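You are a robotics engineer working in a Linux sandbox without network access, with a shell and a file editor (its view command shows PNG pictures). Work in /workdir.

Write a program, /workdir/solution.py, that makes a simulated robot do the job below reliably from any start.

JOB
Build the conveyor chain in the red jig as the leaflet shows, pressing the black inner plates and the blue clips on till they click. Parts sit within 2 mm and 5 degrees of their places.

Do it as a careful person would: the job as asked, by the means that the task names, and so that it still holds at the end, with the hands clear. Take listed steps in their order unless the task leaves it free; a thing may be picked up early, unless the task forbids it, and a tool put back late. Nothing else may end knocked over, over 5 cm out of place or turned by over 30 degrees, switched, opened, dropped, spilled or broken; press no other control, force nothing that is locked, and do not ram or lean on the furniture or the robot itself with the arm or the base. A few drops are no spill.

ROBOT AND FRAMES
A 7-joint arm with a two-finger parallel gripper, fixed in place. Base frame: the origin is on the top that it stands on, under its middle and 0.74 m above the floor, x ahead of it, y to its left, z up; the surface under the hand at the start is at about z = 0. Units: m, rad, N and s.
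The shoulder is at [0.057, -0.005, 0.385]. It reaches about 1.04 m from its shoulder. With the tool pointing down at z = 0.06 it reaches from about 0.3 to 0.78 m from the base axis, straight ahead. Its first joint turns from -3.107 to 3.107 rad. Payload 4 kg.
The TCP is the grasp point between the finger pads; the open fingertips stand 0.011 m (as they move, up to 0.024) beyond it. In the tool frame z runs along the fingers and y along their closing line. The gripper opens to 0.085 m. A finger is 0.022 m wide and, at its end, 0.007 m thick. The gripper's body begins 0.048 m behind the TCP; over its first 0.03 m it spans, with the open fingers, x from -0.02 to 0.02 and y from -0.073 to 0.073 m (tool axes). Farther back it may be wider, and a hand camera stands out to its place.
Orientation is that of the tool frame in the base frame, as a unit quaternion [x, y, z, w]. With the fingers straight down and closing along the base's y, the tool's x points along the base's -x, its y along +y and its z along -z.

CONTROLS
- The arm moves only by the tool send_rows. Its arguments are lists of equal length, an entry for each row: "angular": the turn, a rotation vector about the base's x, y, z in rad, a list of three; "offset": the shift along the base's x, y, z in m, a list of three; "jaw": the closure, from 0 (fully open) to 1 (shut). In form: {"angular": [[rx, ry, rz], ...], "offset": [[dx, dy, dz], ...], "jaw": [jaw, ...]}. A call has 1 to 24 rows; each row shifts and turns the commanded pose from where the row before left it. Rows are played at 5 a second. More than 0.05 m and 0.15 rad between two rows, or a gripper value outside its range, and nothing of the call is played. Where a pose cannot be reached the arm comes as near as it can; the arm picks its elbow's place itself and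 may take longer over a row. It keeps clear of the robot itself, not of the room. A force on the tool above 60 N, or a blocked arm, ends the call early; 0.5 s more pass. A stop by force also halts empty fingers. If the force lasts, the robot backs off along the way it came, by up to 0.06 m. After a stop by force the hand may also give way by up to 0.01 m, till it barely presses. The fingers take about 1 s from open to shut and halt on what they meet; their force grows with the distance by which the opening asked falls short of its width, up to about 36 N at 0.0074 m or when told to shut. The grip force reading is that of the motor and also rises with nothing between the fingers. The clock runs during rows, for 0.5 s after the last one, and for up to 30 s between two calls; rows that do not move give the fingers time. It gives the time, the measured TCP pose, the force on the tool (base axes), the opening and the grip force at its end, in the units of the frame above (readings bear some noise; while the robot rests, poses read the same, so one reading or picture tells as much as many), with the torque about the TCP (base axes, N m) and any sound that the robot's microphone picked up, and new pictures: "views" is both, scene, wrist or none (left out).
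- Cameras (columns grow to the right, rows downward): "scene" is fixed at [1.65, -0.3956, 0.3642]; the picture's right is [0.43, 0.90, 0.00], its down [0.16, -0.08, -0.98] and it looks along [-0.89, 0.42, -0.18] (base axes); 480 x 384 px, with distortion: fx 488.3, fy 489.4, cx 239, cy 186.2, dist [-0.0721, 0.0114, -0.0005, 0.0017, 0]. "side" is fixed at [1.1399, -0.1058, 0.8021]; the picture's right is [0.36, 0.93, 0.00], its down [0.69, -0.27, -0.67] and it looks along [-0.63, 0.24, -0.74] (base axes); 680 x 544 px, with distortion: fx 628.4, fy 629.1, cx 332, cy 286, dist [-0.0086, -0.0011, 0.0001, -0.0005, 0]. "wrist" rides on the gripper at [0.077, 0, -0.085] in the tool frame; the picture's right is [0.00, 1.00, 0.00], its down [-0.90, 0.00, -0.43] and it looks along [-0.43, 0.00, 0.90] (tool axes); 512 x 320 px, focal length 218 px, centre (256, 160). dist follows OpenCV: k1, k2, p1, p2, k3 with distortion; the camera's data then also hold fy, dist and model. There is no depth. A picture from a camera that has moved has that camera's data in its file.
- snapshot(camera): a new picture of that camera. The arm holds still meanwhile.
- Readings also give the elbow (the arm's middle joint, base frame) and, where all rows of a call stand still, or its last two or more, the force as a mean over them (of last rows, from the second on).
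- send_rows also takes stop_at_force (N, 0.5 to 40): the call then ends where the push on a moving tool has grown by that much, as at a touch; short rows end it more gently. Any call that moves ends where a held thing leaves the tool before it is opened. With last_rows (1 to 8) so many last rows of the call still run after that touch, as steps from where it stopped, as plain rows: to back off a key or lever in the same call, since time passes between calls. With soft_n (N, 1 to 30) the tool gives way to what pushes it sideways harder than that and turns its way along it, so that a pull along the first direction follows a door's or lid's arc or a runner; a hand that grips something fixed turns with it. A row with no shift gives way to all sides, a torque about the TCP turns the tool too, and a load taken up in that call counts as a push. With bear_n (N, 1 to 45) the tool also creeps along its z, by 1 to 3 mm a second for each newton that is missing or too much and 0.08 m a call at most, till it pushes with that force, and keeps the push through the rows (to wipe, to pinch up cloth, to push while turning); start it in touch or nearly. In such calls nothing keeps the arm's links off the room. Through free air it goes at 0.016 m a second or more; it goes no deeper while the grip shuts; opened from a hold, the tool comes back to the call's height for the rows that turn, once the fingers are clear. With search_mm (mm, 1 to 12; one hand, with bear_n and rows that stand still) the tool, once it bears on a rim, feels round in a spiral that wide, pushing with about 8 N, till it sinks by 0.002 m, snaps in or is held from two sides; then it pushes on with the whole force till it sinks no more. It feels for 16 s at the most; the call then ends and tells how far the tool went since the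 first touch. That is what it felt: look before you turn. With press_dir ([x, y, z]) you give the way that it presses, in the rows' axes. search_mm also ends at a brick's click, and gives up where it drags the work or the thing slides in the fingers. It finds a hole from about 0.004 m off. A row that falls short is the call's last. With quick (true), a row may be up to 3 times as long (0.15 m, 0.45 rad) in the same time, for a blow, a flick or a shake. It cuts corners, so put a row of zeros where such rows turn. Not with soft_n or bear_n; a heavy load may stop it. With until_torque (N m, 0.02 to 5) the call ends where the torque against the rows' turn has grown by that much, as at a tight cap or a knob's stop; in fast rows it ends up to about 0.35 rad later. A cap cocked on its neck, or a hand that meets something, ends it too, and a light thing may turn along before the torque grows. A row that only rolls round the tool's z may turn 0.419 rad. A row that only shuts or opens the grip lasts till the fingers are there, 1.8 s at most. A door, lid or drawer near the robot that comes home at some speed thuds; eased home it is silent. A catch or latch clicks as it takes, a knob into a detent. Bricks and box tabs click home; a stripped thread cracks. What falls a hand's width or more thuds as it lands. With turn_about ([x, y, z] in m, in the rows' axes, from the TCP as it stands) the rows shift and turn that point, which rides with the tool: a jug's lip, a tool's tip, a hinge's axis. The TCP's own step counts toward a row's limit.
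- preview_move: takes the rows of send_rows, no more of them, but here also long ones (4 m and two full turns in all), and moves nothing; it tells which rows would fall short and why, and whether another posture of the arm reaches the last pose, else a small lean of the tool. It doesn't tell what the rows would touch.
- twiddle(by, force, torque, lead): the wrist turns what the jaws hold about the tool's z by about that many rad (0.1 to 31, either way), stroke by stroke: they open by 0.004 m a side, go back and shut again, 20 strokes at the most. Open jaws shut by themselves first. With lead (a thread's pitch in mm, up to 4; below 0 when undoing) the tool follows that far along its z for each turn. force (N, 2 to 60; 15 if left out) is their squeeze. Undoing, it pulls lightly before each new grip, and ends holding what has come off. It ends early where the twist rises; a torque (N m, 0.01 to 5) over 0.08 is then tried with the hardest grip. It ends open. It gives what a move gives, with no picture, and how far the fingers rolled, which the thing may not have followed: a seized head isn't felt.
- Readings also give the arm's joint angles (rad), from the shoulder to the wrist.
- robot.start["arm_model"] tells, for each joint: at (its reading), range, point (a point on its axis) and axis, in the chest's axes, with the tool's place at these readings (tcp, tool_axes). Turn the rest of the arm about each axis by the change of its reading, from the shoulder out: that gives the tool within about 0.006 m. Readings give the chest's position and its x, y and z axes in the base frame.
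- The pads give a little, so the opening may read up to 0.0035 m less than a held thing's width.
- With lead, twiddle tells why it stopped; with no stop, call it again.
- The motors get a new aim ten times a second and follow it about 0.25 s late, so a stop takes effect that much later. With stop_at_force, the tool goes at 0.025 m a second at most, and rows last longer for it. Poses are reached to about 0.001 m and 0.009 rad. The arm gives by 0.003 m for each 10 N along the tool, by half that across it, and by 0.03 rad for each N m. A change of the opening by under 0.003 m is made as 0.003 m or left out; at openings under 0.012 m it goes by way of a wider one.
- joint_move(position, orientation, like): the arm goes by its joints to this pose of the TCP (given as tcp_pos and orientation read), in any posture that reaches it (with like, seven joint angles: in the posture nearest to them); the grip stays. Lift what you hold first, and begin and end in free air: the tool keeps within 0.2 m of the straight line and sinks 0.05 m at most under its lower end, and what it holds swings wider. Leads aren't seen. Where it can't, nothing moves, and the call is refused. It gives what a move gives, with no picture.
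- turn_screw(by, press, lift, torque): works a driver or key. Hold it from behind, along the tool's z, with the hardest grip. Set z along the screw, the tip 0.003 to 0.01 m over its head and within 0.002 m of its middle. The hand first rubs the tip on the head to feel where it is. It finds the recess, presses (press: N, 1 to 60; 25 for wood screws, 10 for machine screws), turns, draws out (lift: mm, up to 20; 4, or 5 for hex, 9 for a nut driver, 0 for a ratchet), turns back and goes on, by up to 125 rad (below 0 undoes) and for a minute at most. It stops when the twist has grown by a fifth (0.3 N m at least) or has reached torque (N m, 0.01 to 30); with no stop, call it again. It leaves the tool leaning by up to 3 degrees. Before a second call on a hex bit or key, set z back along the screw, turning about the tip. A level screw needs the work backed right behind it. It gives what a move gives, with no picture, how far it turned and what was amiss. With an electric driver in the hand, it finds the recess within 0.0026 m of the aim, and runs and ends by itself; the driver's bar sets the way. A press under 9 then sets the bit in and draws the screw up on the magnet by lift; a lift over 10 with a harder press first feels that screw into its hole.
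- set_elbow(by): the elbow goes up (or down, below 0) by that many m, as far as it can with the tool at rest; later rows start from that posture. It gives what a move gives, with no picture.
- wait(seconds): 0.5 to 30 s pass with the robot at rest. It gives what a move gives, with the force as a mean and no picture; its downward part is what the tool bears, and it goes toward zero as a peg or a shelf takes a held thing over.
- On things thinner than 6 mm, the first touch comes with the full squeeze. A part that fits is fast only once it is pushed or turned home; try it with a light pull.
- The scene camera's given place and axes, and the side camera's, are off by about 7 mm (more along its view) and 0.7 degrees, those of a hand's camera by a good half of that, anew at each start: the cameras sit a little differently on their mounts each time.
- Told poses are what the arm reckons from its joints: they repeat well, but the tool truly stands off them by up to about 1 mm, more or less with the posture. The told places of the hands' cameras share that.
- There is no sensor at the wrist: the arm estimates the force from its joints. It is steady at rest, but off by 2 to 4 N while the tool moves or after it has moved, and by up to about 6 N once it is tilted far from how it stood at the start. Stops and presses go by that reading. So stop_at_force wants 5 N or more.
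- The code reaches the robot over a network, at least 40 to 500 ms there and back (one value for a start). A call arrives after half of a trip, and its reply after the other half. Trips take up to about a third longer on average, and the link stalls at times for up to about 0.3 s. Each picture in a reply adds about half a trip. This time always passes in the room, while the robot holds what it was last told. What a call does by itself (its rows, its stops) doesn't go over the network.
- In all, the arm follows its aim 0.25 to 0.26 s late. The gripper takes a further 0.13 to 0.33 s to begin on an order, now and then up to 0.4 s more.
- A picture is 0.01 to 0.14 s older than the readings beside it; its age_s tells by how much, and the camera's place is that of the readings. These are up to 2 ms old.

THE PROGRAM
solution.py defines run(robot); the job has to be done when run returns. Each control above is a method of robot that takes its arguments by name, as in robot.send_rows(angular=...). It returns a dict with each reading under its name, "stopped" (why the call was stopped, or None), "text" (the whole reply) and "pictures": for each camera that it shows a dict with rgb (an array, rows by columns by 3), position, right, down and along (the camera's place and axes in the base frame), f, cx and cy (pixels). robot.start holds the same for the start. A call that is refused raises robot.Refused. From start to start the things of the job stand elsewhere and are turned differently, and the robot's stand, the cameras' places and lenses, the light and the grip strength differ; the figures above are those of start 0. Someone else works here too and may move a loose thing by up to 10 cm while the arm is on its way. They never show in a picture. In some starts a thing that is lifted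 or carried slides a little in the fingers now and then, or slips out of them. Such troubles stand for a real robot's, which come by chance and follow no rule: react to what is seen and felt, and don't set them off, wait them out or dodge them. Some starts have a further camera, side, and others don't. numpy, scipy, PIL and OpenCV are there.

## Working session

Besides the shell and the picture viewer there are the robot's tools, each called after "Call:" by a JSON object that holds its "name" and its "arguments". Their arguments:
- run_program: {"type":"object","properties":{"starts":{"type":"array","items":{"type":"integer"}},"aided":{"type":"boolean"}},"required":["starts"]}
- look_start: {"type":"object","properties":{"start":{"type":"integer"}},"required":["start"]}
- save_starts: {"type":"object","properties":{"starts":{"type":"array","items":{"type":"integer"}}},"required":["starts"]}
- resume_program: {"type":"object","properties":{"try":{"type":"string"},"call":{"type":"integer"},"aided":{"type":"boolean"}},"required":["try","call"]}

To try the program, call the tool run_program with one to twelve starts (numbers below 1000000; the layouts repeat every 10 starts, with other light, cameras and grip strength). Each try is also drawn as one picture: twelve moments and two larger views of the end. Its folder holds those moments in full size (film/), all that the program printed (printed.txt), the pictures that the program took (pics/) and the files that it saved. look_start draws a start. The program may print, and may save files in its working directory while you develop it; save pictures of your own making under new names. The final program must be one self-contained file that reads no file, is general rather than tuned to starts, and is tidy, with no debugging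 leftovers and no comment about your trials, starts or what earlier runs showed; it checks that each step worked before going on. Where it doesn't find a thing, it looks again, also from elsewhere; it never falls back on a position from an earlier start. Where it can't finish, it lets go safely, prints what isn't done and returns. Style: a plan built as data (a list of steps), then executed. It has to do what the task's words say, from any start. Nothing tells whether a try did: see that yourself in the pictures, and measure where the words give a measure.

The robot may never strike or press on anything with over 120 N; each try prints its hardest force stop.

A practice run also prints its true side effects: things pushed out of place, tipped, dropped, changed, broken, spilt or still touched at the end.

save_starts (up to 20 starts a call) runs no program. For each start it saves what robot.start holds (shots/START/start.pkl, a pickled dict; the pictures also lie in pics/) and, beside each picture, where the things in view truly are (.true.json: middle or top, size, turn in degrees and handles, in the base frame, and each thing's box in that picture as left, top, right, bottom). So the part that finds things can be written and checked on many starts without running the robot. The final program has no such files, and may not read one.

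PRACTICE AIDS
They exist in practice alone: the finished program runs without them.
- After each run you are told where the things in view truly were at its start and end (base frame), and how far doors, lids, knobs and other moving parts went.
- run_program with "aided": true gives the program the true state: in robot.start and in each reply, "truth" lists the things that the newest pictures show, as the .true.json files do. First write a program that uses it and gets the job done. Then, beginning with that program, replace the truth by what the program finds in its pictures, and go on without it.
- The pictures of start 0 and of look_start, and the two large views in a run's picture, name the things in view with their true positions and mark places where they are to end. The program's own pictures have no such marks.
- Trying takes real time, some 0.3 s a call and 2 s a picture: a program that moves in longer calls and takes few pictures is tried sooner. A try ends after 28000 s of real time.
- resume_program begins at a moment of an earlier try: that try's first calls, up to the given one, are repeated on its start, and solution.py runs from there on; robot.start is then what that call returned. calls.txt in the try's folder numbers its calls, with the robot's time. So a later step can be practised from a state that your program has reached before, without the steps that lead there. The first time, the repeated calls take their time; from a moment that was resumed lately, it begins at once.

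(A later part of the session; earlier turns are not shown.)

View /workdir/tmp/a.png

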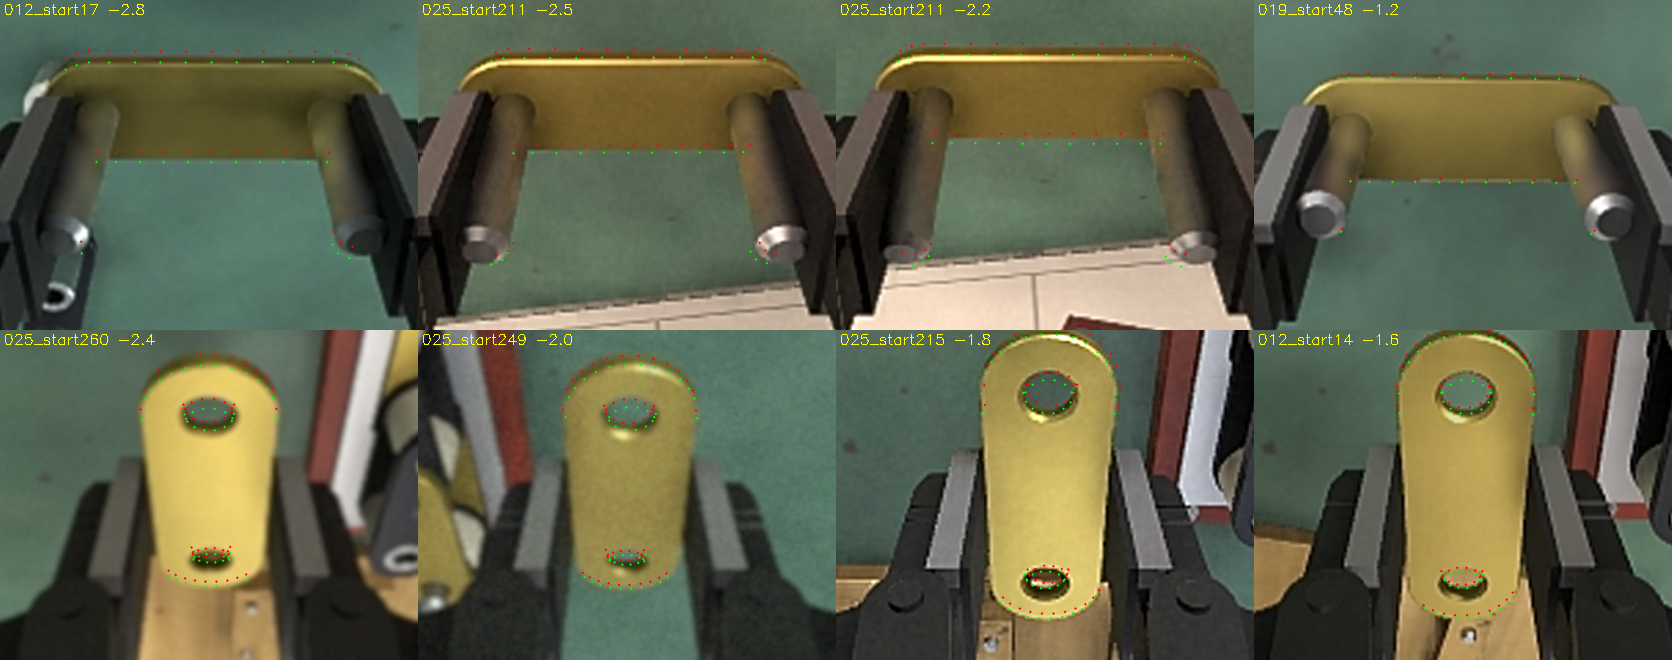

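```bash
cd /workdir && ls && wc -l src/* && cat src/a_geometry.py src/b_arm.py
```

```text
__pycache__
build.sh
core.py
dev.py
devlog.py
dims.py
dims2.py
geo.py
mont.py
pics
runs
shots
solution.py
src
start0
tail_dev.py
tail_drop.py
tail_exp.py
tail_survey.py
tmp
xlib.py
  125 src/a_geometry.py
  218 src/b_arm.py
  232 src/c_vision.py
  358 src/d_things.py
  241 src/e_bench.py
  399 src/f_builder.py
 1573 total
"""Builds the conveyor chain in the red jig.

The wrist camera surveys the bench and is calibrated on the empty jig. The plan is a list of
steps, one for each part and each press. A part is found, gripped, measured in the fingers
against the jig, let down by touch and checked in a picture; a press has to be heard to snap.

Poses are 4 x 4 matrices in the base frame; lengths are in m, angles in rad, forces in N.
"""
from collections import namedtuple
from contextlib import suppress
from dataclasses import dataclass
from itertools import product

import cv2
import numpy as np
from scipy.spatial.transform import Rotation

inv = np.linalg.inv


class Failure(Exception):
    """An action did not have the effect that it should have."""


# ---------------------------------------------------------------------------- frames

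def shift(x=0.0, y=0.0, z=0.0):
    x, y, z = np.broadcast_arrays(x, y, z)
    pose = np.tile(np.eye(4), x.shape + (1, 1))
    pose[..., :3, 3] = np.stack([x, y, z], -1)
    return pose


def turn(axis, angle):
    i, j = {"x": (1, 2), "y": (2, 0), "z": (0, 1)}[axis]
    pose = np.tile(np.eye(4), np.shape(angle) + (1, 1))
    pose[..., i, i] = pose[..., j, j] = np.cos(angle)
    pose[..., j, i] = np.sin(angle)
    pose[..., i, j] = -np.sin(angle)
    return pose


def flat(x, y, yaw, z=0.0):
    """The pose of something that lies level."""
    return shift(x, y, z) @ turn("z", yaw)


def hand(yaw, pitch):
    """Fingers down, the camera on the side that yaw points to; pitch swings the fingers that way."""
    return turn("z", yaw) @ turn("x", np.pi) @ turn("y", pitch)


def nudge(step):
    """The pose made of three shifts and a rotation vector."""
    pose = shift(*step[:3])
    pose[:3, :3] = Rotation.from_rotvec(step[3:6]).as_matrix()
    return pose


def offset(pose):
    """The inverse of nudge."""
    return np.r_[pose[:3, 3], Rotation.from_matrix(pose[:3, :3]).as_rotvec()]


def carry(pose, points):
    """Points given in the frame of a pose (or of each of many), in the frame around it."""
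    return points @ np.swapaxes(pose[..., :3, :3], -1, -2) + pose[..., None, :3, 3]


def place_of(pose):
    return pose[..., :3, 3]


def yaw_of(pose):
    return np.arctan2(-pose[..., 0, 1], pose[..., 1, 1])


def apart(a, b):
    """The level distance between two poses."""
    return np.linalg.norm(a[..., :2, 3] - b[..., :2, 3], axis=-1)


def wrap(angle, period=2 * np.pi):
    return (angle + period / 2) % period - period / 2


def ramp(value, zero, one):
    return np.clip((value - zero) / (one - zero), 0.0, 1.0)


def grid(*axes):
    """All combinations of the values on the axes, as one flat array for each axis."""
    return [a.ravel() for a in np.meshgrid(*axes, indexing="ij")]


class Box:
    """An obstacle, given by its extent along the axes of a pose."""

    def __init__(self, x, y, z, pose=np.eye(4)):
        low, high = np.array([x, y, z], float).T
        self.half = (high - low) / 2
        middle = pose @ shift(*(high + low) / 2)
        self.into = inv(middle)
        self.top = middle[2, 3] + np.abs(middle[2, :3]) @ self.half

    def distance(self, points):
        beyond = np.abs(points @ self.into[:3, :3].T + self.into[:3, 3]) - self.half
        return np.linalg.norm(np.maximum(beyond, 0), axis=-1)

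    def hides(self, eye, points):
        """Whether the lines from the eye to the points run through the box."""
        start = self.into[:3, :3] @ eye + self.into[:3, 3]
        along = (points - eye) @ self.into[:3, :3].T + 1e-12
        a, b = (-self.half - start) / along, (self.half - start) / along
        return np.maximum(np.minimum(a, b).max(-1), 0) < np.minimum(np.maximum(a, b).min(-1), 1)


def distance(points, boxes):
    """How far each point lies from the nearest box."""
    return np.min([box.distance(points) for box in boxes], axis=0)


TABLE = Box((-2, 2), (-2, 2), (-1, 0))


# ---------------------------------------------------------------------------- the robot

SHOULDER = np.array([0.06, 0.0, 0.385])
UPPER_ARM, FOREARM, WRIST_TO_TCP = 0.4208, 0.3143, 0.3095
JOINT_LOW = np.array([-3.05, -2.19, -3.05, 0.04, -3.05, -2.04, -3.05])
JOINT_HIGH = np.array([1.8, 2.19, 3.05, 2.53, 3.05, 2.04, 3.05])    # the post bounds the first
OPEN = 0.0852
GIVE = 0.0005                                               # how far the arm yields for each newton
LENS = np.array([0.077, 0.0, -0.0855])                      # the camera in the tool frame
GAZE = np.array([-0.3, 0.0, 0.954])                         # its line of sight past the fingers
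STAND = [
    Box((-0.085, 0.123), (-0.133, 0.213), (0.07, 0.10)),    # the shelf that bears the arm
    Box((-0.10, 0.10), (-0.10, 0.10), (0.0, 0.07)),         # its foot
    Box((0.01, 0.11), (-0.05, 0.05), (0.10, 0.44)),         # the arm's first link
    Box((-0.09, -0.015), (0.135, 0.205), (0.10, 1.2)),      # the post on the shelf
]


def fingertip(gap):
    """How far the fingertips stand beyond the TCP at an opening."""
    return np.sqrt(0.05715 ** 2 - (gap / 2 - 0.0057) ** 2) - 0.033


def hand_balls(gap):
    """The fingers and the rest of the hand, each as balls (x, y, z, radius) in the tool frame."""
    tip, half = fingertip(gap), gap / 2
    fingers, body = [], []
    for side, edge in product((-1, 1), (-1, 0, 1)):
        fingers += [(edge * (0.011 - r), side * (half + r), tip - back, r)
                    for back, r in ((0.004, 0.004), (0.012, 0.006), (0.021, 0.0075), (0.033, 0.009))]
    for side in (-1, 1):
        body += [(0, side * (half + 0.012), tip - 0.054, 0.019),
                 (0, side * (0.044 + 0.094 * gap), -0.07, 0.022), (0, side * 0.02, -0.07, 0.022),
                 (0.078, side * 0.014, -0.095, 0.022), (0.06, side * 0.022, -0.15, 0.028),
                 (-0.036, side * 0.012, -0.09, 0.024), (-0.036, side * 0.012, -0.115, 0.024)]
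    body += [(0.045, 0, -0.10, 0.022)] + [(0, 0, -z, 0.048) for z in np.arange(0.12, 0.33, 0.04)]
    return np.array(fingers), np.array(body)


def clearance(poses, balls, boxes):
    """For each pose of the tool, the least distance between the balls and the boxes."""
    return (distance(carry(poses, balls[:, :3]), boxes) - balls[:, 3]).min(-1)


def strain(joints):
    """Grows as the joints come near their limits, and is endless beyond them."""
    room = np.minimum(joints - JOINT_LOW, JOINT_HIGH - joints)
    wanted = np.array([0.3, 0.3, 0.3, 0.35, 1.2, 0.4, 1.2])
    cost = (np.maximum(1 - room / wanted, 0) ** 2).sum(-1) * 4
    return np.where((room > 0.07).all(-1), cost, np.inf)


def postures(poses):
    """For each pose of the tool, the easiest joint angles and their cost (endless out of reach)."""
    swivel, flip = grid(np.linspace(-0.6, 0.6, 7), (1.0, -1.0))
    poses = poses[..., None, :, :]
    reach = place_of(poses) - WRIST_TO_TCP * poses[..., :3, 2] - SHOULDER
    span = np.linalg.norm(reach, axis=-1, keepdims=True)
    out = reach / span
    up = np.array([0, 0, 1.0]) - out * out[..., 2:]
    up /= np.linalg.norm(up, axis=-1, keepdims=True)
    ahead = np.clip((span ** 2 + UPPER_ARM ** 2 - FOREARM ** 2) / (2 * span), -UPPER_ARM, UPPER_ARM)
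    aside = np.cos(swivel)[:, None] * up + np.sin(swivel)[:, None] * np.cross(up, out)
    elbow = ahead * out + np.sqrt(UPPER_ARM ** 2 - ahead ** 2) * aside
    q1 = np.arctan2(elbow[..., 1], elbow[..., 0])
    q2 = np.arccos(np.clip(elbow[..., 2] / UPPER_ARM, -1, 1))
    frame = turn("z", q1) @ turn("y", q2)
    forearm = np.einsum("...ji,...j->...i", frame[..., :3, :3], reach - elbow)
    q3 = -np.arctan2(forearm[..., 1], forearm[..., 0])
    q4 = np.arctan2(np.hypot(forearm[..., 0], forearm[..., 1]), forearm[..., 2])
    frame = frame @ turn("z", -q3) @ turn("y", q4)
    wrist = np.swapaxes(frame, -1, -2) @ poses @ turn("z", np.pi)
    q5 = -np.arctan2(flip * wrist[..., 1, 2], flip * wrist[..., 0, 2])
    q6 = flip * np.arccos(np.clip(wrist[..., 2, 2], -1, 1))
    q7 = -np.arctan2(flip * wrist[..., 2, 1], -flip * wrist[..., 2, 0])
    joints = np.stack([q1, q2, q3, q4, q5, q6, q7], -1)
    cost = strain(joints) + swivel ** 2 + 0.1 * q5 ** 2 + 0.05 * q7 ** 2
    best = cost.argmin(-1)[..., None]
    return np.take_along_axis(joints, best[..., None], -2)[..., 0, :], cost.min(-1)


def bearing(poses):
    """The direction in which poses lie from the shoulder."""
    return np.arctan2(poses[..., 1, 3] - SHOULDER[1], poses[..., 0, 3] - SHOULDER[0])


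def heading(poses):
    """The yaw of the hand, within half a turn of its bearing so that the wrist never winds up."""
    return bearing(poses) + wrap(yaw_of(poses @ turn("x", np.pi)) - bearing(poses))


def line(start, end, step=0.03):
    """Poses along a straight move, a row apart."""
    first, last = heading(start), heading(end)
    if abs(wrap(last - first)) < 0.3:
        last = first + wrap(last - first)
    leans = turn("z", -first) @ start, turn("z", -last) @ end
    tilt = Rotation.from_matrix(leans[1][:3, :3] @ leans[0][:3, :3].T).as_rotvec()
    way = place_of(end) - place_of(start)
    count = max(1, np.linalg.norm(way) / step, np.hypot(last - first, np.linalg.norm(tilt)) / 0.12)
    share = np.linspace(0, 1, int(np.ceil(count)) + 1)[1:]
    poses = turn("z", first + share * (last - first))
    poses[:, :3, :3] @= Rotation.from_rotvec(share[:, None] * tilt).as_matrix() @ leans[0][:3, :3]
    poses[:, :3, 3] = place_of(start) + share[:, None] * way
    return poses


def lines(corners):
    return np.concatenate([line(a, b) for a, b in zip(corners, corners[1:])])


class Arm:
    """Sends poses to the robot as rows, and keeps track of the pose that it has been told."""

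    def __init__(self, robot):
        self.robot = robot
        self.reply = robot.start
        self.aim = self.pose
        self.opening = OPEN
        self.snaps = 0

    @property
    def pose(self):
        pose = shift(*self.reply["tcp_pos"])
        pose[:3, :3] = Rotation.from_quat(self.reply["orientation"]).as_matrix()
        return pose

    @property
    def gap(self):
        return self.reply["finger_gap"]

    @property
    def push(self):
        """How hard the tool bears down."""
        return self.reply["ft_force"][2]

    @property
    def joints(self):
        return np.array(self.reply["joint angles"])

    def rows(self, poses):
        before = np.concatenate([self.aim[None], poses[:-1]])
        turns = Rotation.from_matrix(poses[:, :3, :3] @ np.swapaxes(before[:, :3, :3], 1, 2))
        return dict(angular=turns.as_rotvec().round(6).tolist(),
                    offset=(place_of(poses) - place_of(before)).round(6).tolist(),
                    jaw=[float(ramp(self.opening, OPEN, 0.0002))] * len(poses))

    def send(self, poses, **options):
        try:
            self.reply = self.robot.send_rows(**self.rows(poses), **options)
        except self.robot.Refused as refusal:
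            raise Failure(f"a move was refused: {refusal}") from refusal
        self.aim = self.pose if self.reply["stopped"] else poses[-1]
        self.snaps += "snap" in str(self.reply.get("heard"))

    def follow(self, poses, rest=1):
        """Moves through free air. Anything that ends the move early is a failure."""
        poses = np.concatenate([poses] + [poses[-1:]] * rest)
        for first in range(0, len(poses), 24):
            self.send(poses[first:first + 24])
            miss = offset(inv(self.aim) @ self.pose)
            if self.reply["stopped"] or np.abs(miss[:3]).max() > 0.008 or np.abs(miss[3:]).max() > 0.05:
                self.aim = self.pose
                raise Failure(self.reply["stopped"] or "the arm fell short of its aim")
        scatter = np.array([0.0005] * 3 + [0.003] * 3)      # what goes beyond this is drift of the aim
        self.aim = self.aim @ nudge(miss - np.clip(miss / 2, -scatter, scatter))

    def move(self, pose, rest=1):
        self.follow(line(self.aim, pose), rest)

    def picture(self):
        """Comes to rest, and gives a picture of the wrist camera that goes with the readings."""
        self.send(self.aim[None], views="wrist")
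        return self.reply["pictures"]["wrist"]

    def feel(self, pose, force):
        """Moves straight toward a pose until the tool touches something. Tells whether it did."""
        start, way = self.aim, place_of(pose) - place_of(self.aim)
        length = np.linalg.norm(way)
        self.send(line(start, pose, max(0.003, length / 23)), stop_at_force=force)
        if self.reply["stopped"]:
            self.aim = shift(*way * (way @ (place_of(self.pose) - place_of(start))) / length ** 2) @ start
        return bool(self.reply["stopped"])

    def feel_round(self, force, radius):
        """Bears down and feels round in a spiral for a hole."""
        self.send(np.array([self.aim] * 2), bear_n=force, search_mm=1000 * radius, press_dir=[0, 0, -1])
        if not self.reply["stopped"]:
            self.aim = shift(z=-force * GIVE) @ self.pose

    def set_fingers(self, opening):
        self.opening = min(opening, OPEN)
        self.send(np.array([self.aim] * 3))

    def swing(self, pose, joints=None):
        """Goes to a pose by the joints: to the given ones, or else to the easiest."""
        with suppress(self.robot.Refused):
            self.reply = self.robot.joint_move(
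                position=place_of(pose).tolist(),
                orientation=Rotation.from_matrix(pose[:3, :3]).as_quat().tolist(),
                like=(postures(pose)[0] if joints is None else joints).tolist())
            self.aim = self.pose if self.reply["stopped"] else pose

    def ease(self, tolerance):
        """Brings a drifted elbow back to its easiest place, in steps so small that the tool stays put."""
        now, easiest = self.joints, postures(self.aim)[0]
        if abs(easiest[2] - now[2]) > tolerance and easiest[5] * now[5] > 0.02:
            for joints in np.linspace(now, easiest, int(np.abs(easiest - now).max() / 0.3) + 2)[1:]:
                self.swing(self.aim, joints)

    def travel(self, path):
        """Follows a long path. Near the post, the elbow is kept from drifting toward it."""
        near_post = postures(path)[0][:, 0].max() > 1.2
        for piece in np.array_split(path, len(path) // 6 + 1 if near_post else 1):
            self.ease(0.2 if near_post else 0.6)
            self.follow(piece, rest=2)
```

```bash
cd /workdir && cat src/c_vision.py
```

```text
# ---------------------------------------------------------------------------- pictures

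ALWAYS, FACING, AVERTED = 0, 1, -1


def camera_pose(picture):
    axes = np.stack([picture["right"], picture["down"], picture["along"]], 1)
    pose = shift(*picture["position"])
    pose[:3, :3] = Rotation.from_matrix(axes).as_matrix()
    return pose


def sample(image, pixels):
    """The values of an image at sub-pixel places; zero outside of it."""
    places = np.clip(pixels, -5, 5000).reshape(-1, 2).astype(np.float32)
    padded = np.resize(places, (len(places) // 1024 + 1, 1024, 2))
    values = cv2.remap(image, padded, None, cv2.INTER_LINEAR).reshape((-1,) + image.shape[2:])
    return values[:len(places)].reshape(pixels.shape[:-1] + image.shape[2:])


class View:
    """A picture of the wrist camera, with its colours judged against the green of the table."""

    def __init__(self, picture, tool, gap, green=None):
        self.told = self.pose = camera_pose(picture)
        self.tool, self.gap = tool, gap
        self.focal = picture["f"]
        self.centre = np.array([picture["cx"], picture["cy"]]) - 0.5
        smooth = cv2.GaussianBlur(picture["rgb"].astype(np.float32), (0, 0), 0.6)
        logs = np.log(smooth + 6)
        tones = np.dstack([logs.mean(2), logs[..., 0] - logs[..., 1], logs[..., 2] - logs[..., 1]])
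        lit = tones[tones[..., 0] > 3.7]
        if green is None:
            green = np.median(lit[lit[:, 1] < np.percentile(lit[:, 1], 20)], axis=0)
        table = lit[(np.abs(lit - green)[:, 1:] < 0.07).all(1)]
        self.green = np.median(table, axis=0) if len(table) > 5000 else green
        self.image = picture["rgb"].astype(np.float32) / np.exp(self.green[0])
        self.colours = self.classify(*self.evened(tones - self.green), ramp(smooth[..., 1], 225, 245))
        self.clear = np.ones(tones.shape[:2], np.float32)

    @staticmethod
    def evened(tones):
        """Light, red and blue against those of the table nearby, which may lie in sun or shade."""
        light, red, blue = np.moveaxis(tones, 2, 0)
        table = ramp(np.hypot(red + blue, 0.55 * (red - blue)), 0.2, 0.12)
        weight = cv2.GaussianBlur(table, (0, 0), 12)
        return [tone - cv2.GaussianBlur(table * tone, (0, 0), 12) / (weight + doubt)
                for tone, doubt in ((light, 0.01), (red, 0.08), (blue, 0.08))]

    @staticmethod
    def classify(light, red, blue, glare):
        table = ramp(np.hypot(red, blue), 0.16, 0.09)
        grey = (1 - table) * ramp(red, 0.48, 0.38) * ramp(blue, -0.16, -0.08) * ramp(blue, 0.5, 0.35)
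        warm = ramp(blue, -0.1, -0.2)
        yellow = warm * ramp(red + blue, 0.11, 0.04)
        wood = (warm - yellow) * ramp(red, 0.75, 0.62)
        return dict(table=table, other=1 - table, ground=np.maximum(table, wood), wood=wood, grey=grey,
                    black=grey * ramp(light, 0.3, 0.15), white=grey * ramp(light, 0.05, 0.3),
                    dim=ramp(light, 0.4, 0.1), yellow=np.maximum(yellow, glare), blue=ramp(blue, 0.3, 0.45),
                    red=ramp(red + np.minimum(blue, 0), 0.33, 0.55))

    @property
    def eye(self):
        return place_of(self.pose)

    def pixels(self, points):
        """Where points of the camera's own frame show."""
        return self.centre + self.focal * points[..., :2] / np.maximum(points[..., 2:], 1e-3)

    def rays(self, pixels):
        return np.c_[(pixels - self.centre) / self.focal, np.ones(len(pixels))] @ self.pose[:3, :3].T

    def on_level(self, pixels, z):
        """The points at a height that show at these pixels."""
        rays = self.rays(pixels)
        return self.eye + rays * (self.eye[2] - z) / np.maximum(-rays[:, 2:], 1e-3)

    def screen(self, boxes, margin=0.004):
        """Marks what the boxes and the hand itself hide."""
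        tip, boxes = fingertip(self.gap) + margin, list(boxes)
        boxes.append(Box((-0.02, 0.018), (-0.08, 0.08), (-0.07, -0.05), self.tool))
        for side in (self.tool, self.tool @ turn("z", np.pi)):
            inner, wide = self.gap / 2 - margin, 0.011 + margin
            boxes.append(Box((-wide, wide), (inner, inner + 0.014 + 2 * margin), (-0.05, tip), side))
            boxes.append(Box((-0.02, 0.02), (inner + 0.008, 0.08), (-0.05, tip - 0.044), side))
        height, width = self.clear.shape
        rows, columns = grid(np.arange(0.5, height, 2), np.arange(0.5, width, 2))
        ends = self.on_level(np.c_[columns, rows], 0.0)
        hidden = np.any([box.hides(self.eye, ends) for box in boxes], axis=0)
        self.clear = cv2.resize(np.float32(~hidden).reshape(height // 2, -1), (width, height))

    def sees(self, points):
        return sample(self.clear, self.pixels(carry(inv(self.pose), points))) > 0.99


def match(views, pattern, poses):
    """How well a pattern of (colour, points) is met at each pose, and how much of it is in sight."""
    score, sight = 1.0, 1.0
    for colour, points in pattern:
        found, seen = 0.0, 0.0
        for view in views:
            pixels = view.pixels(carry(np.float32(inv(view.pose) @ poses), np.float32(points)))
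            clear = sample(view.clear, pixels)
            found = found + (sample(view.colours[colour], pixels) * clear).mean(-1)
            seen = seen + clear.mean(-1)
        score, sight = score * found / (seen + 0.02), np.minimum(sight, seen)
    return score, sight


def best_match(views, pattern, poses, step, rounds=3):
    """The best of some level poses, improved in ever finer steps (m, rad), and its score."""
    if not len(poses):
        return None, 0.0
    for scale in 0.5 ** np.arange(rounds + 1):
        score, sight = match(views, pattern, poses)
        score = score * ramp(sight, 0.3, 0.7)
        best = poses[score.argmax()]
        around = (-1, -0.5, 0, 0.5, 1)
        x, y, yaw = grid(around, around, around)
        poses = best @ flat(x * step[0] * scale, y * step[0] * scale, yaw * step[1] * scale)
    return best, score.max()


def likeness(views, skin, hull, poses):
    """How well a body explains the pictures at each pose, whichever way up that has it.

    skin has, for each colour, rows of a point and its normal (zero: shows from all sides). Just
    outside of the hull's points, the first colour is expected to end.
    """
    found, seen, around = 0.0, 0.0, 0.0
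    directions = circle(1.0, count=16)[:, :2]
    for view in views:
        frames = np.float32(inv(view.pose) @ poses)
        depth = np.linalg.norm(place_of(frames), axis=1, keepdims=True)
        to_eye = -np.einsum("nij,ni->nj", frames[:, :3, :3], place_of(frames)) / depth
        for colour, rows in skin:
            pixels = view.pixels(carry(frames, np.float32(rows[:, :3])))
            facing = np.where(rows[:, 3:].any(1), ramp(to_eye @ rows[:, 3:].T, 0.1, 0.6), 1.0)
            weight = facing * sample(view.clear, pixels)
            found = found + (weight * sample(view.colours[colour], pixels)).sum(1)
            seen = seen + (0.9 * weight + 0.1 * facing).sum(1)
        pixels = view.pixels(carry(frames, np.float32(hull)))
        pixels = np.take_along_axis(pixels, (pixels @ directions.T).argmax(1)[..., None], 1)
        pixels = pixels + directions * 0.0015 * view.focal / depth[..., None]
        around = around + sample(view.colours[skin[0][0]] * view.clear, pixels).mean(1) / len(views)
    return (found / seen) ** 2 * (1 - around)


def distinct(poses, scores, count):
    """The best poses that differ in their places or in their upward axes."""
    poses = poses[np.argsort(-scores)]
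    marks = np.c_[place_of(poses) / 0.015, poses[:, :3, 2]].round() + 0.0
    return poses[np.sort(np.unique(marks, axis=0, return_index=True)[1])[:count]]


def climb(merit, poses, spread, rounds=10):
    """Improves each of some poses by ever smaller random steps."""
    random = np.random.default_rng(0)
    for scale in np.geomspace(1, 0.15, rounds):
        steps = random.normal(size=(30, 6)) * spread * scale
        tries = poses[:, None] @ np.array([np.eye(4)] + [nudge(step) for step in steps])
        scores = merit(tries.reshape(-1, 4, 4)).reshape(len(poses), -1)
        poses = tries[np.arange(len(poses)), scores.argmax(1)]
    return poses


def spots(view, colour, z, spacing):
    """Poses on the table, about a spacing apart, over which a picture has a colour at a height."""
    rows, columns = np.nonzero(view.colours[colour] * view.clear > 0.5)
    points = view.on_level(np.c_[columns, rows], z)
    points = points[np.linalg.norm(points - view.eye, axis=1) < 2.2 * view.eye[2]]
    cells = np.unique(np.round(points[:, 0] / spacing) + 1j * np.round(points[:, 1] / spacing))
    return shift(cells.real * spacing, cells.imag * spacing)


def edge_offsets(image, pixels, normals, window):
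    """How far along its normal the nearest clear edge lies from each pixel, and its strength."""
    steps = np.arange(-2 * window - 1, 2 * window + 1.1, 0.5)
    across = pixels[:, None] + steps[:, None] * normals[:, None]
    along = normals[:, None, ::-1] * (1, -1)
    profile = np.atleast_3d(np.mean([sample(image, across + k * along) for k in (-0.8, 0, 0.8)], axis=0))
    slope = np.linalg.norm(profile[:, 3:] + profile[:, 2:-1] - profile[:, 1:-2] - profile[:, :-3], axis=2) / 2
    steps = steps[2:-3] + 0.25
    left, middle, right = slope[:, :-2], slope[:, 1:-1], slope[:, 2:]
    merit = ((middle >= left) & (middle > right)) * np.sqrt(middle) * np.exp(-0.5 * (steps / window) ** 2)
    at = np.arange(len(pixels)), merit.argmax(1)
    between = 0.25 * (left[at] - right[at]) / np.minimum(left[at] - 2 * middle[at] + right[at], -1e-6)
    return steps[at[1]] + np.clip(between, -0.5, 0.5), middle[at] * (merit[at] > 0)


def edge_misses(view, edges, poses, window, colour):
    """For each point of a model that shows at poses[0]: how far it lies from an edge of the picture,
    how far the other poses take it that way, and how clear that edge is."""
    frames, normals = inv(view.pose) @ poses, np.c_[edges[:, 3:5], np.zeros(len(edges))]
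    to_eye = place_of(inv(frames[0])) - edges[:, :3]
    pixels = view.pixels(carry(frames, edges[:, :3]))
    ahead = view.pixels(carry(frames[0], edges[:, :3] + 1e-4 * np.cross((0, 0, 1), normals)))
    shown = ((to_eye * normals).sum(1) * to_eye[:, 2] * edges[:, 5] >= 0) & (sample(view.clear, pixels[0]) > 0.99)
    pixels, across = pixels[:, shown], (ahead - pixels[0])[shown, ::-1] * (1, -1)
    across /= np.linalg.norm(across, axis=1, keepdims=True) + 1e-12
    miss, strength = edge_offsets(view.image if colour is None else view.colours[colour], pixels[0], across, window)
    return miss, ((pixels[1:] - pixels[0]) * across).sum(2).T, ramp(strength, 0.03, 0.15)


def fit_model(views, edges, model, state, windows, colour=None):
    """Fits a thing's edges to some pictures, or to the patches of one colour in them.

    edges has a row (x, y, z, normal x, normal y, when it shows) for each point of a rim. The model
    gives the thing's pose for each view from a state, whose entries are expected within 1 of zero.
    Returns the fitted state and the share of the points that lie on an edge.
    """
    for window in windows:
        poses = np.array([model(state + 0.01 * step) for step in np.eye(len(state) + 1, len(state), -1)])
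        misses = [edge_misses(view, edges, poses[:, i], window, colour) for i, view in enumerate(views)]
        miss, moves, trust = map(np.concatenate, zip(*misses))
        if len(miss) < 8:
            return 0 * state, 0.0
        slopes, change = moves / 0.01, 0 * state
        for slack in (2.0, 1.0, 0.6, 0.4, 0.4):
            weight = trust / (1 + ((slopes @ change - miss) / (slack * window)) ** 2) / (0.8 * window) ** 2
            change = np.linalg.solve(slopes.T @ (weight[:, None] * slopes) + np.eye(len(state)),
                                     slopes.T @ (weight * miss) - state)
        state = state + change
    on_edge = (np.abs(slopes @ change - miss) < 0.8) * trust
    return state, on_edge.sum() / (len(on_edge) + 5 * len(views))


def fit_edges(views, edges, pose, spread, windows=(3, 2, 1.5, 1, 1)):
    """Fits a pose that is expected to be right within a spread (three shifts, three turns).
    Returns it and the share of the points that lie on an edge."""
    state, share = fit_model(views, edges, lambda x: [pose @ nudge(x * spread)] * len(views), np.zeros(6), windows)
    return pose @ nudge(state * spread), share
```

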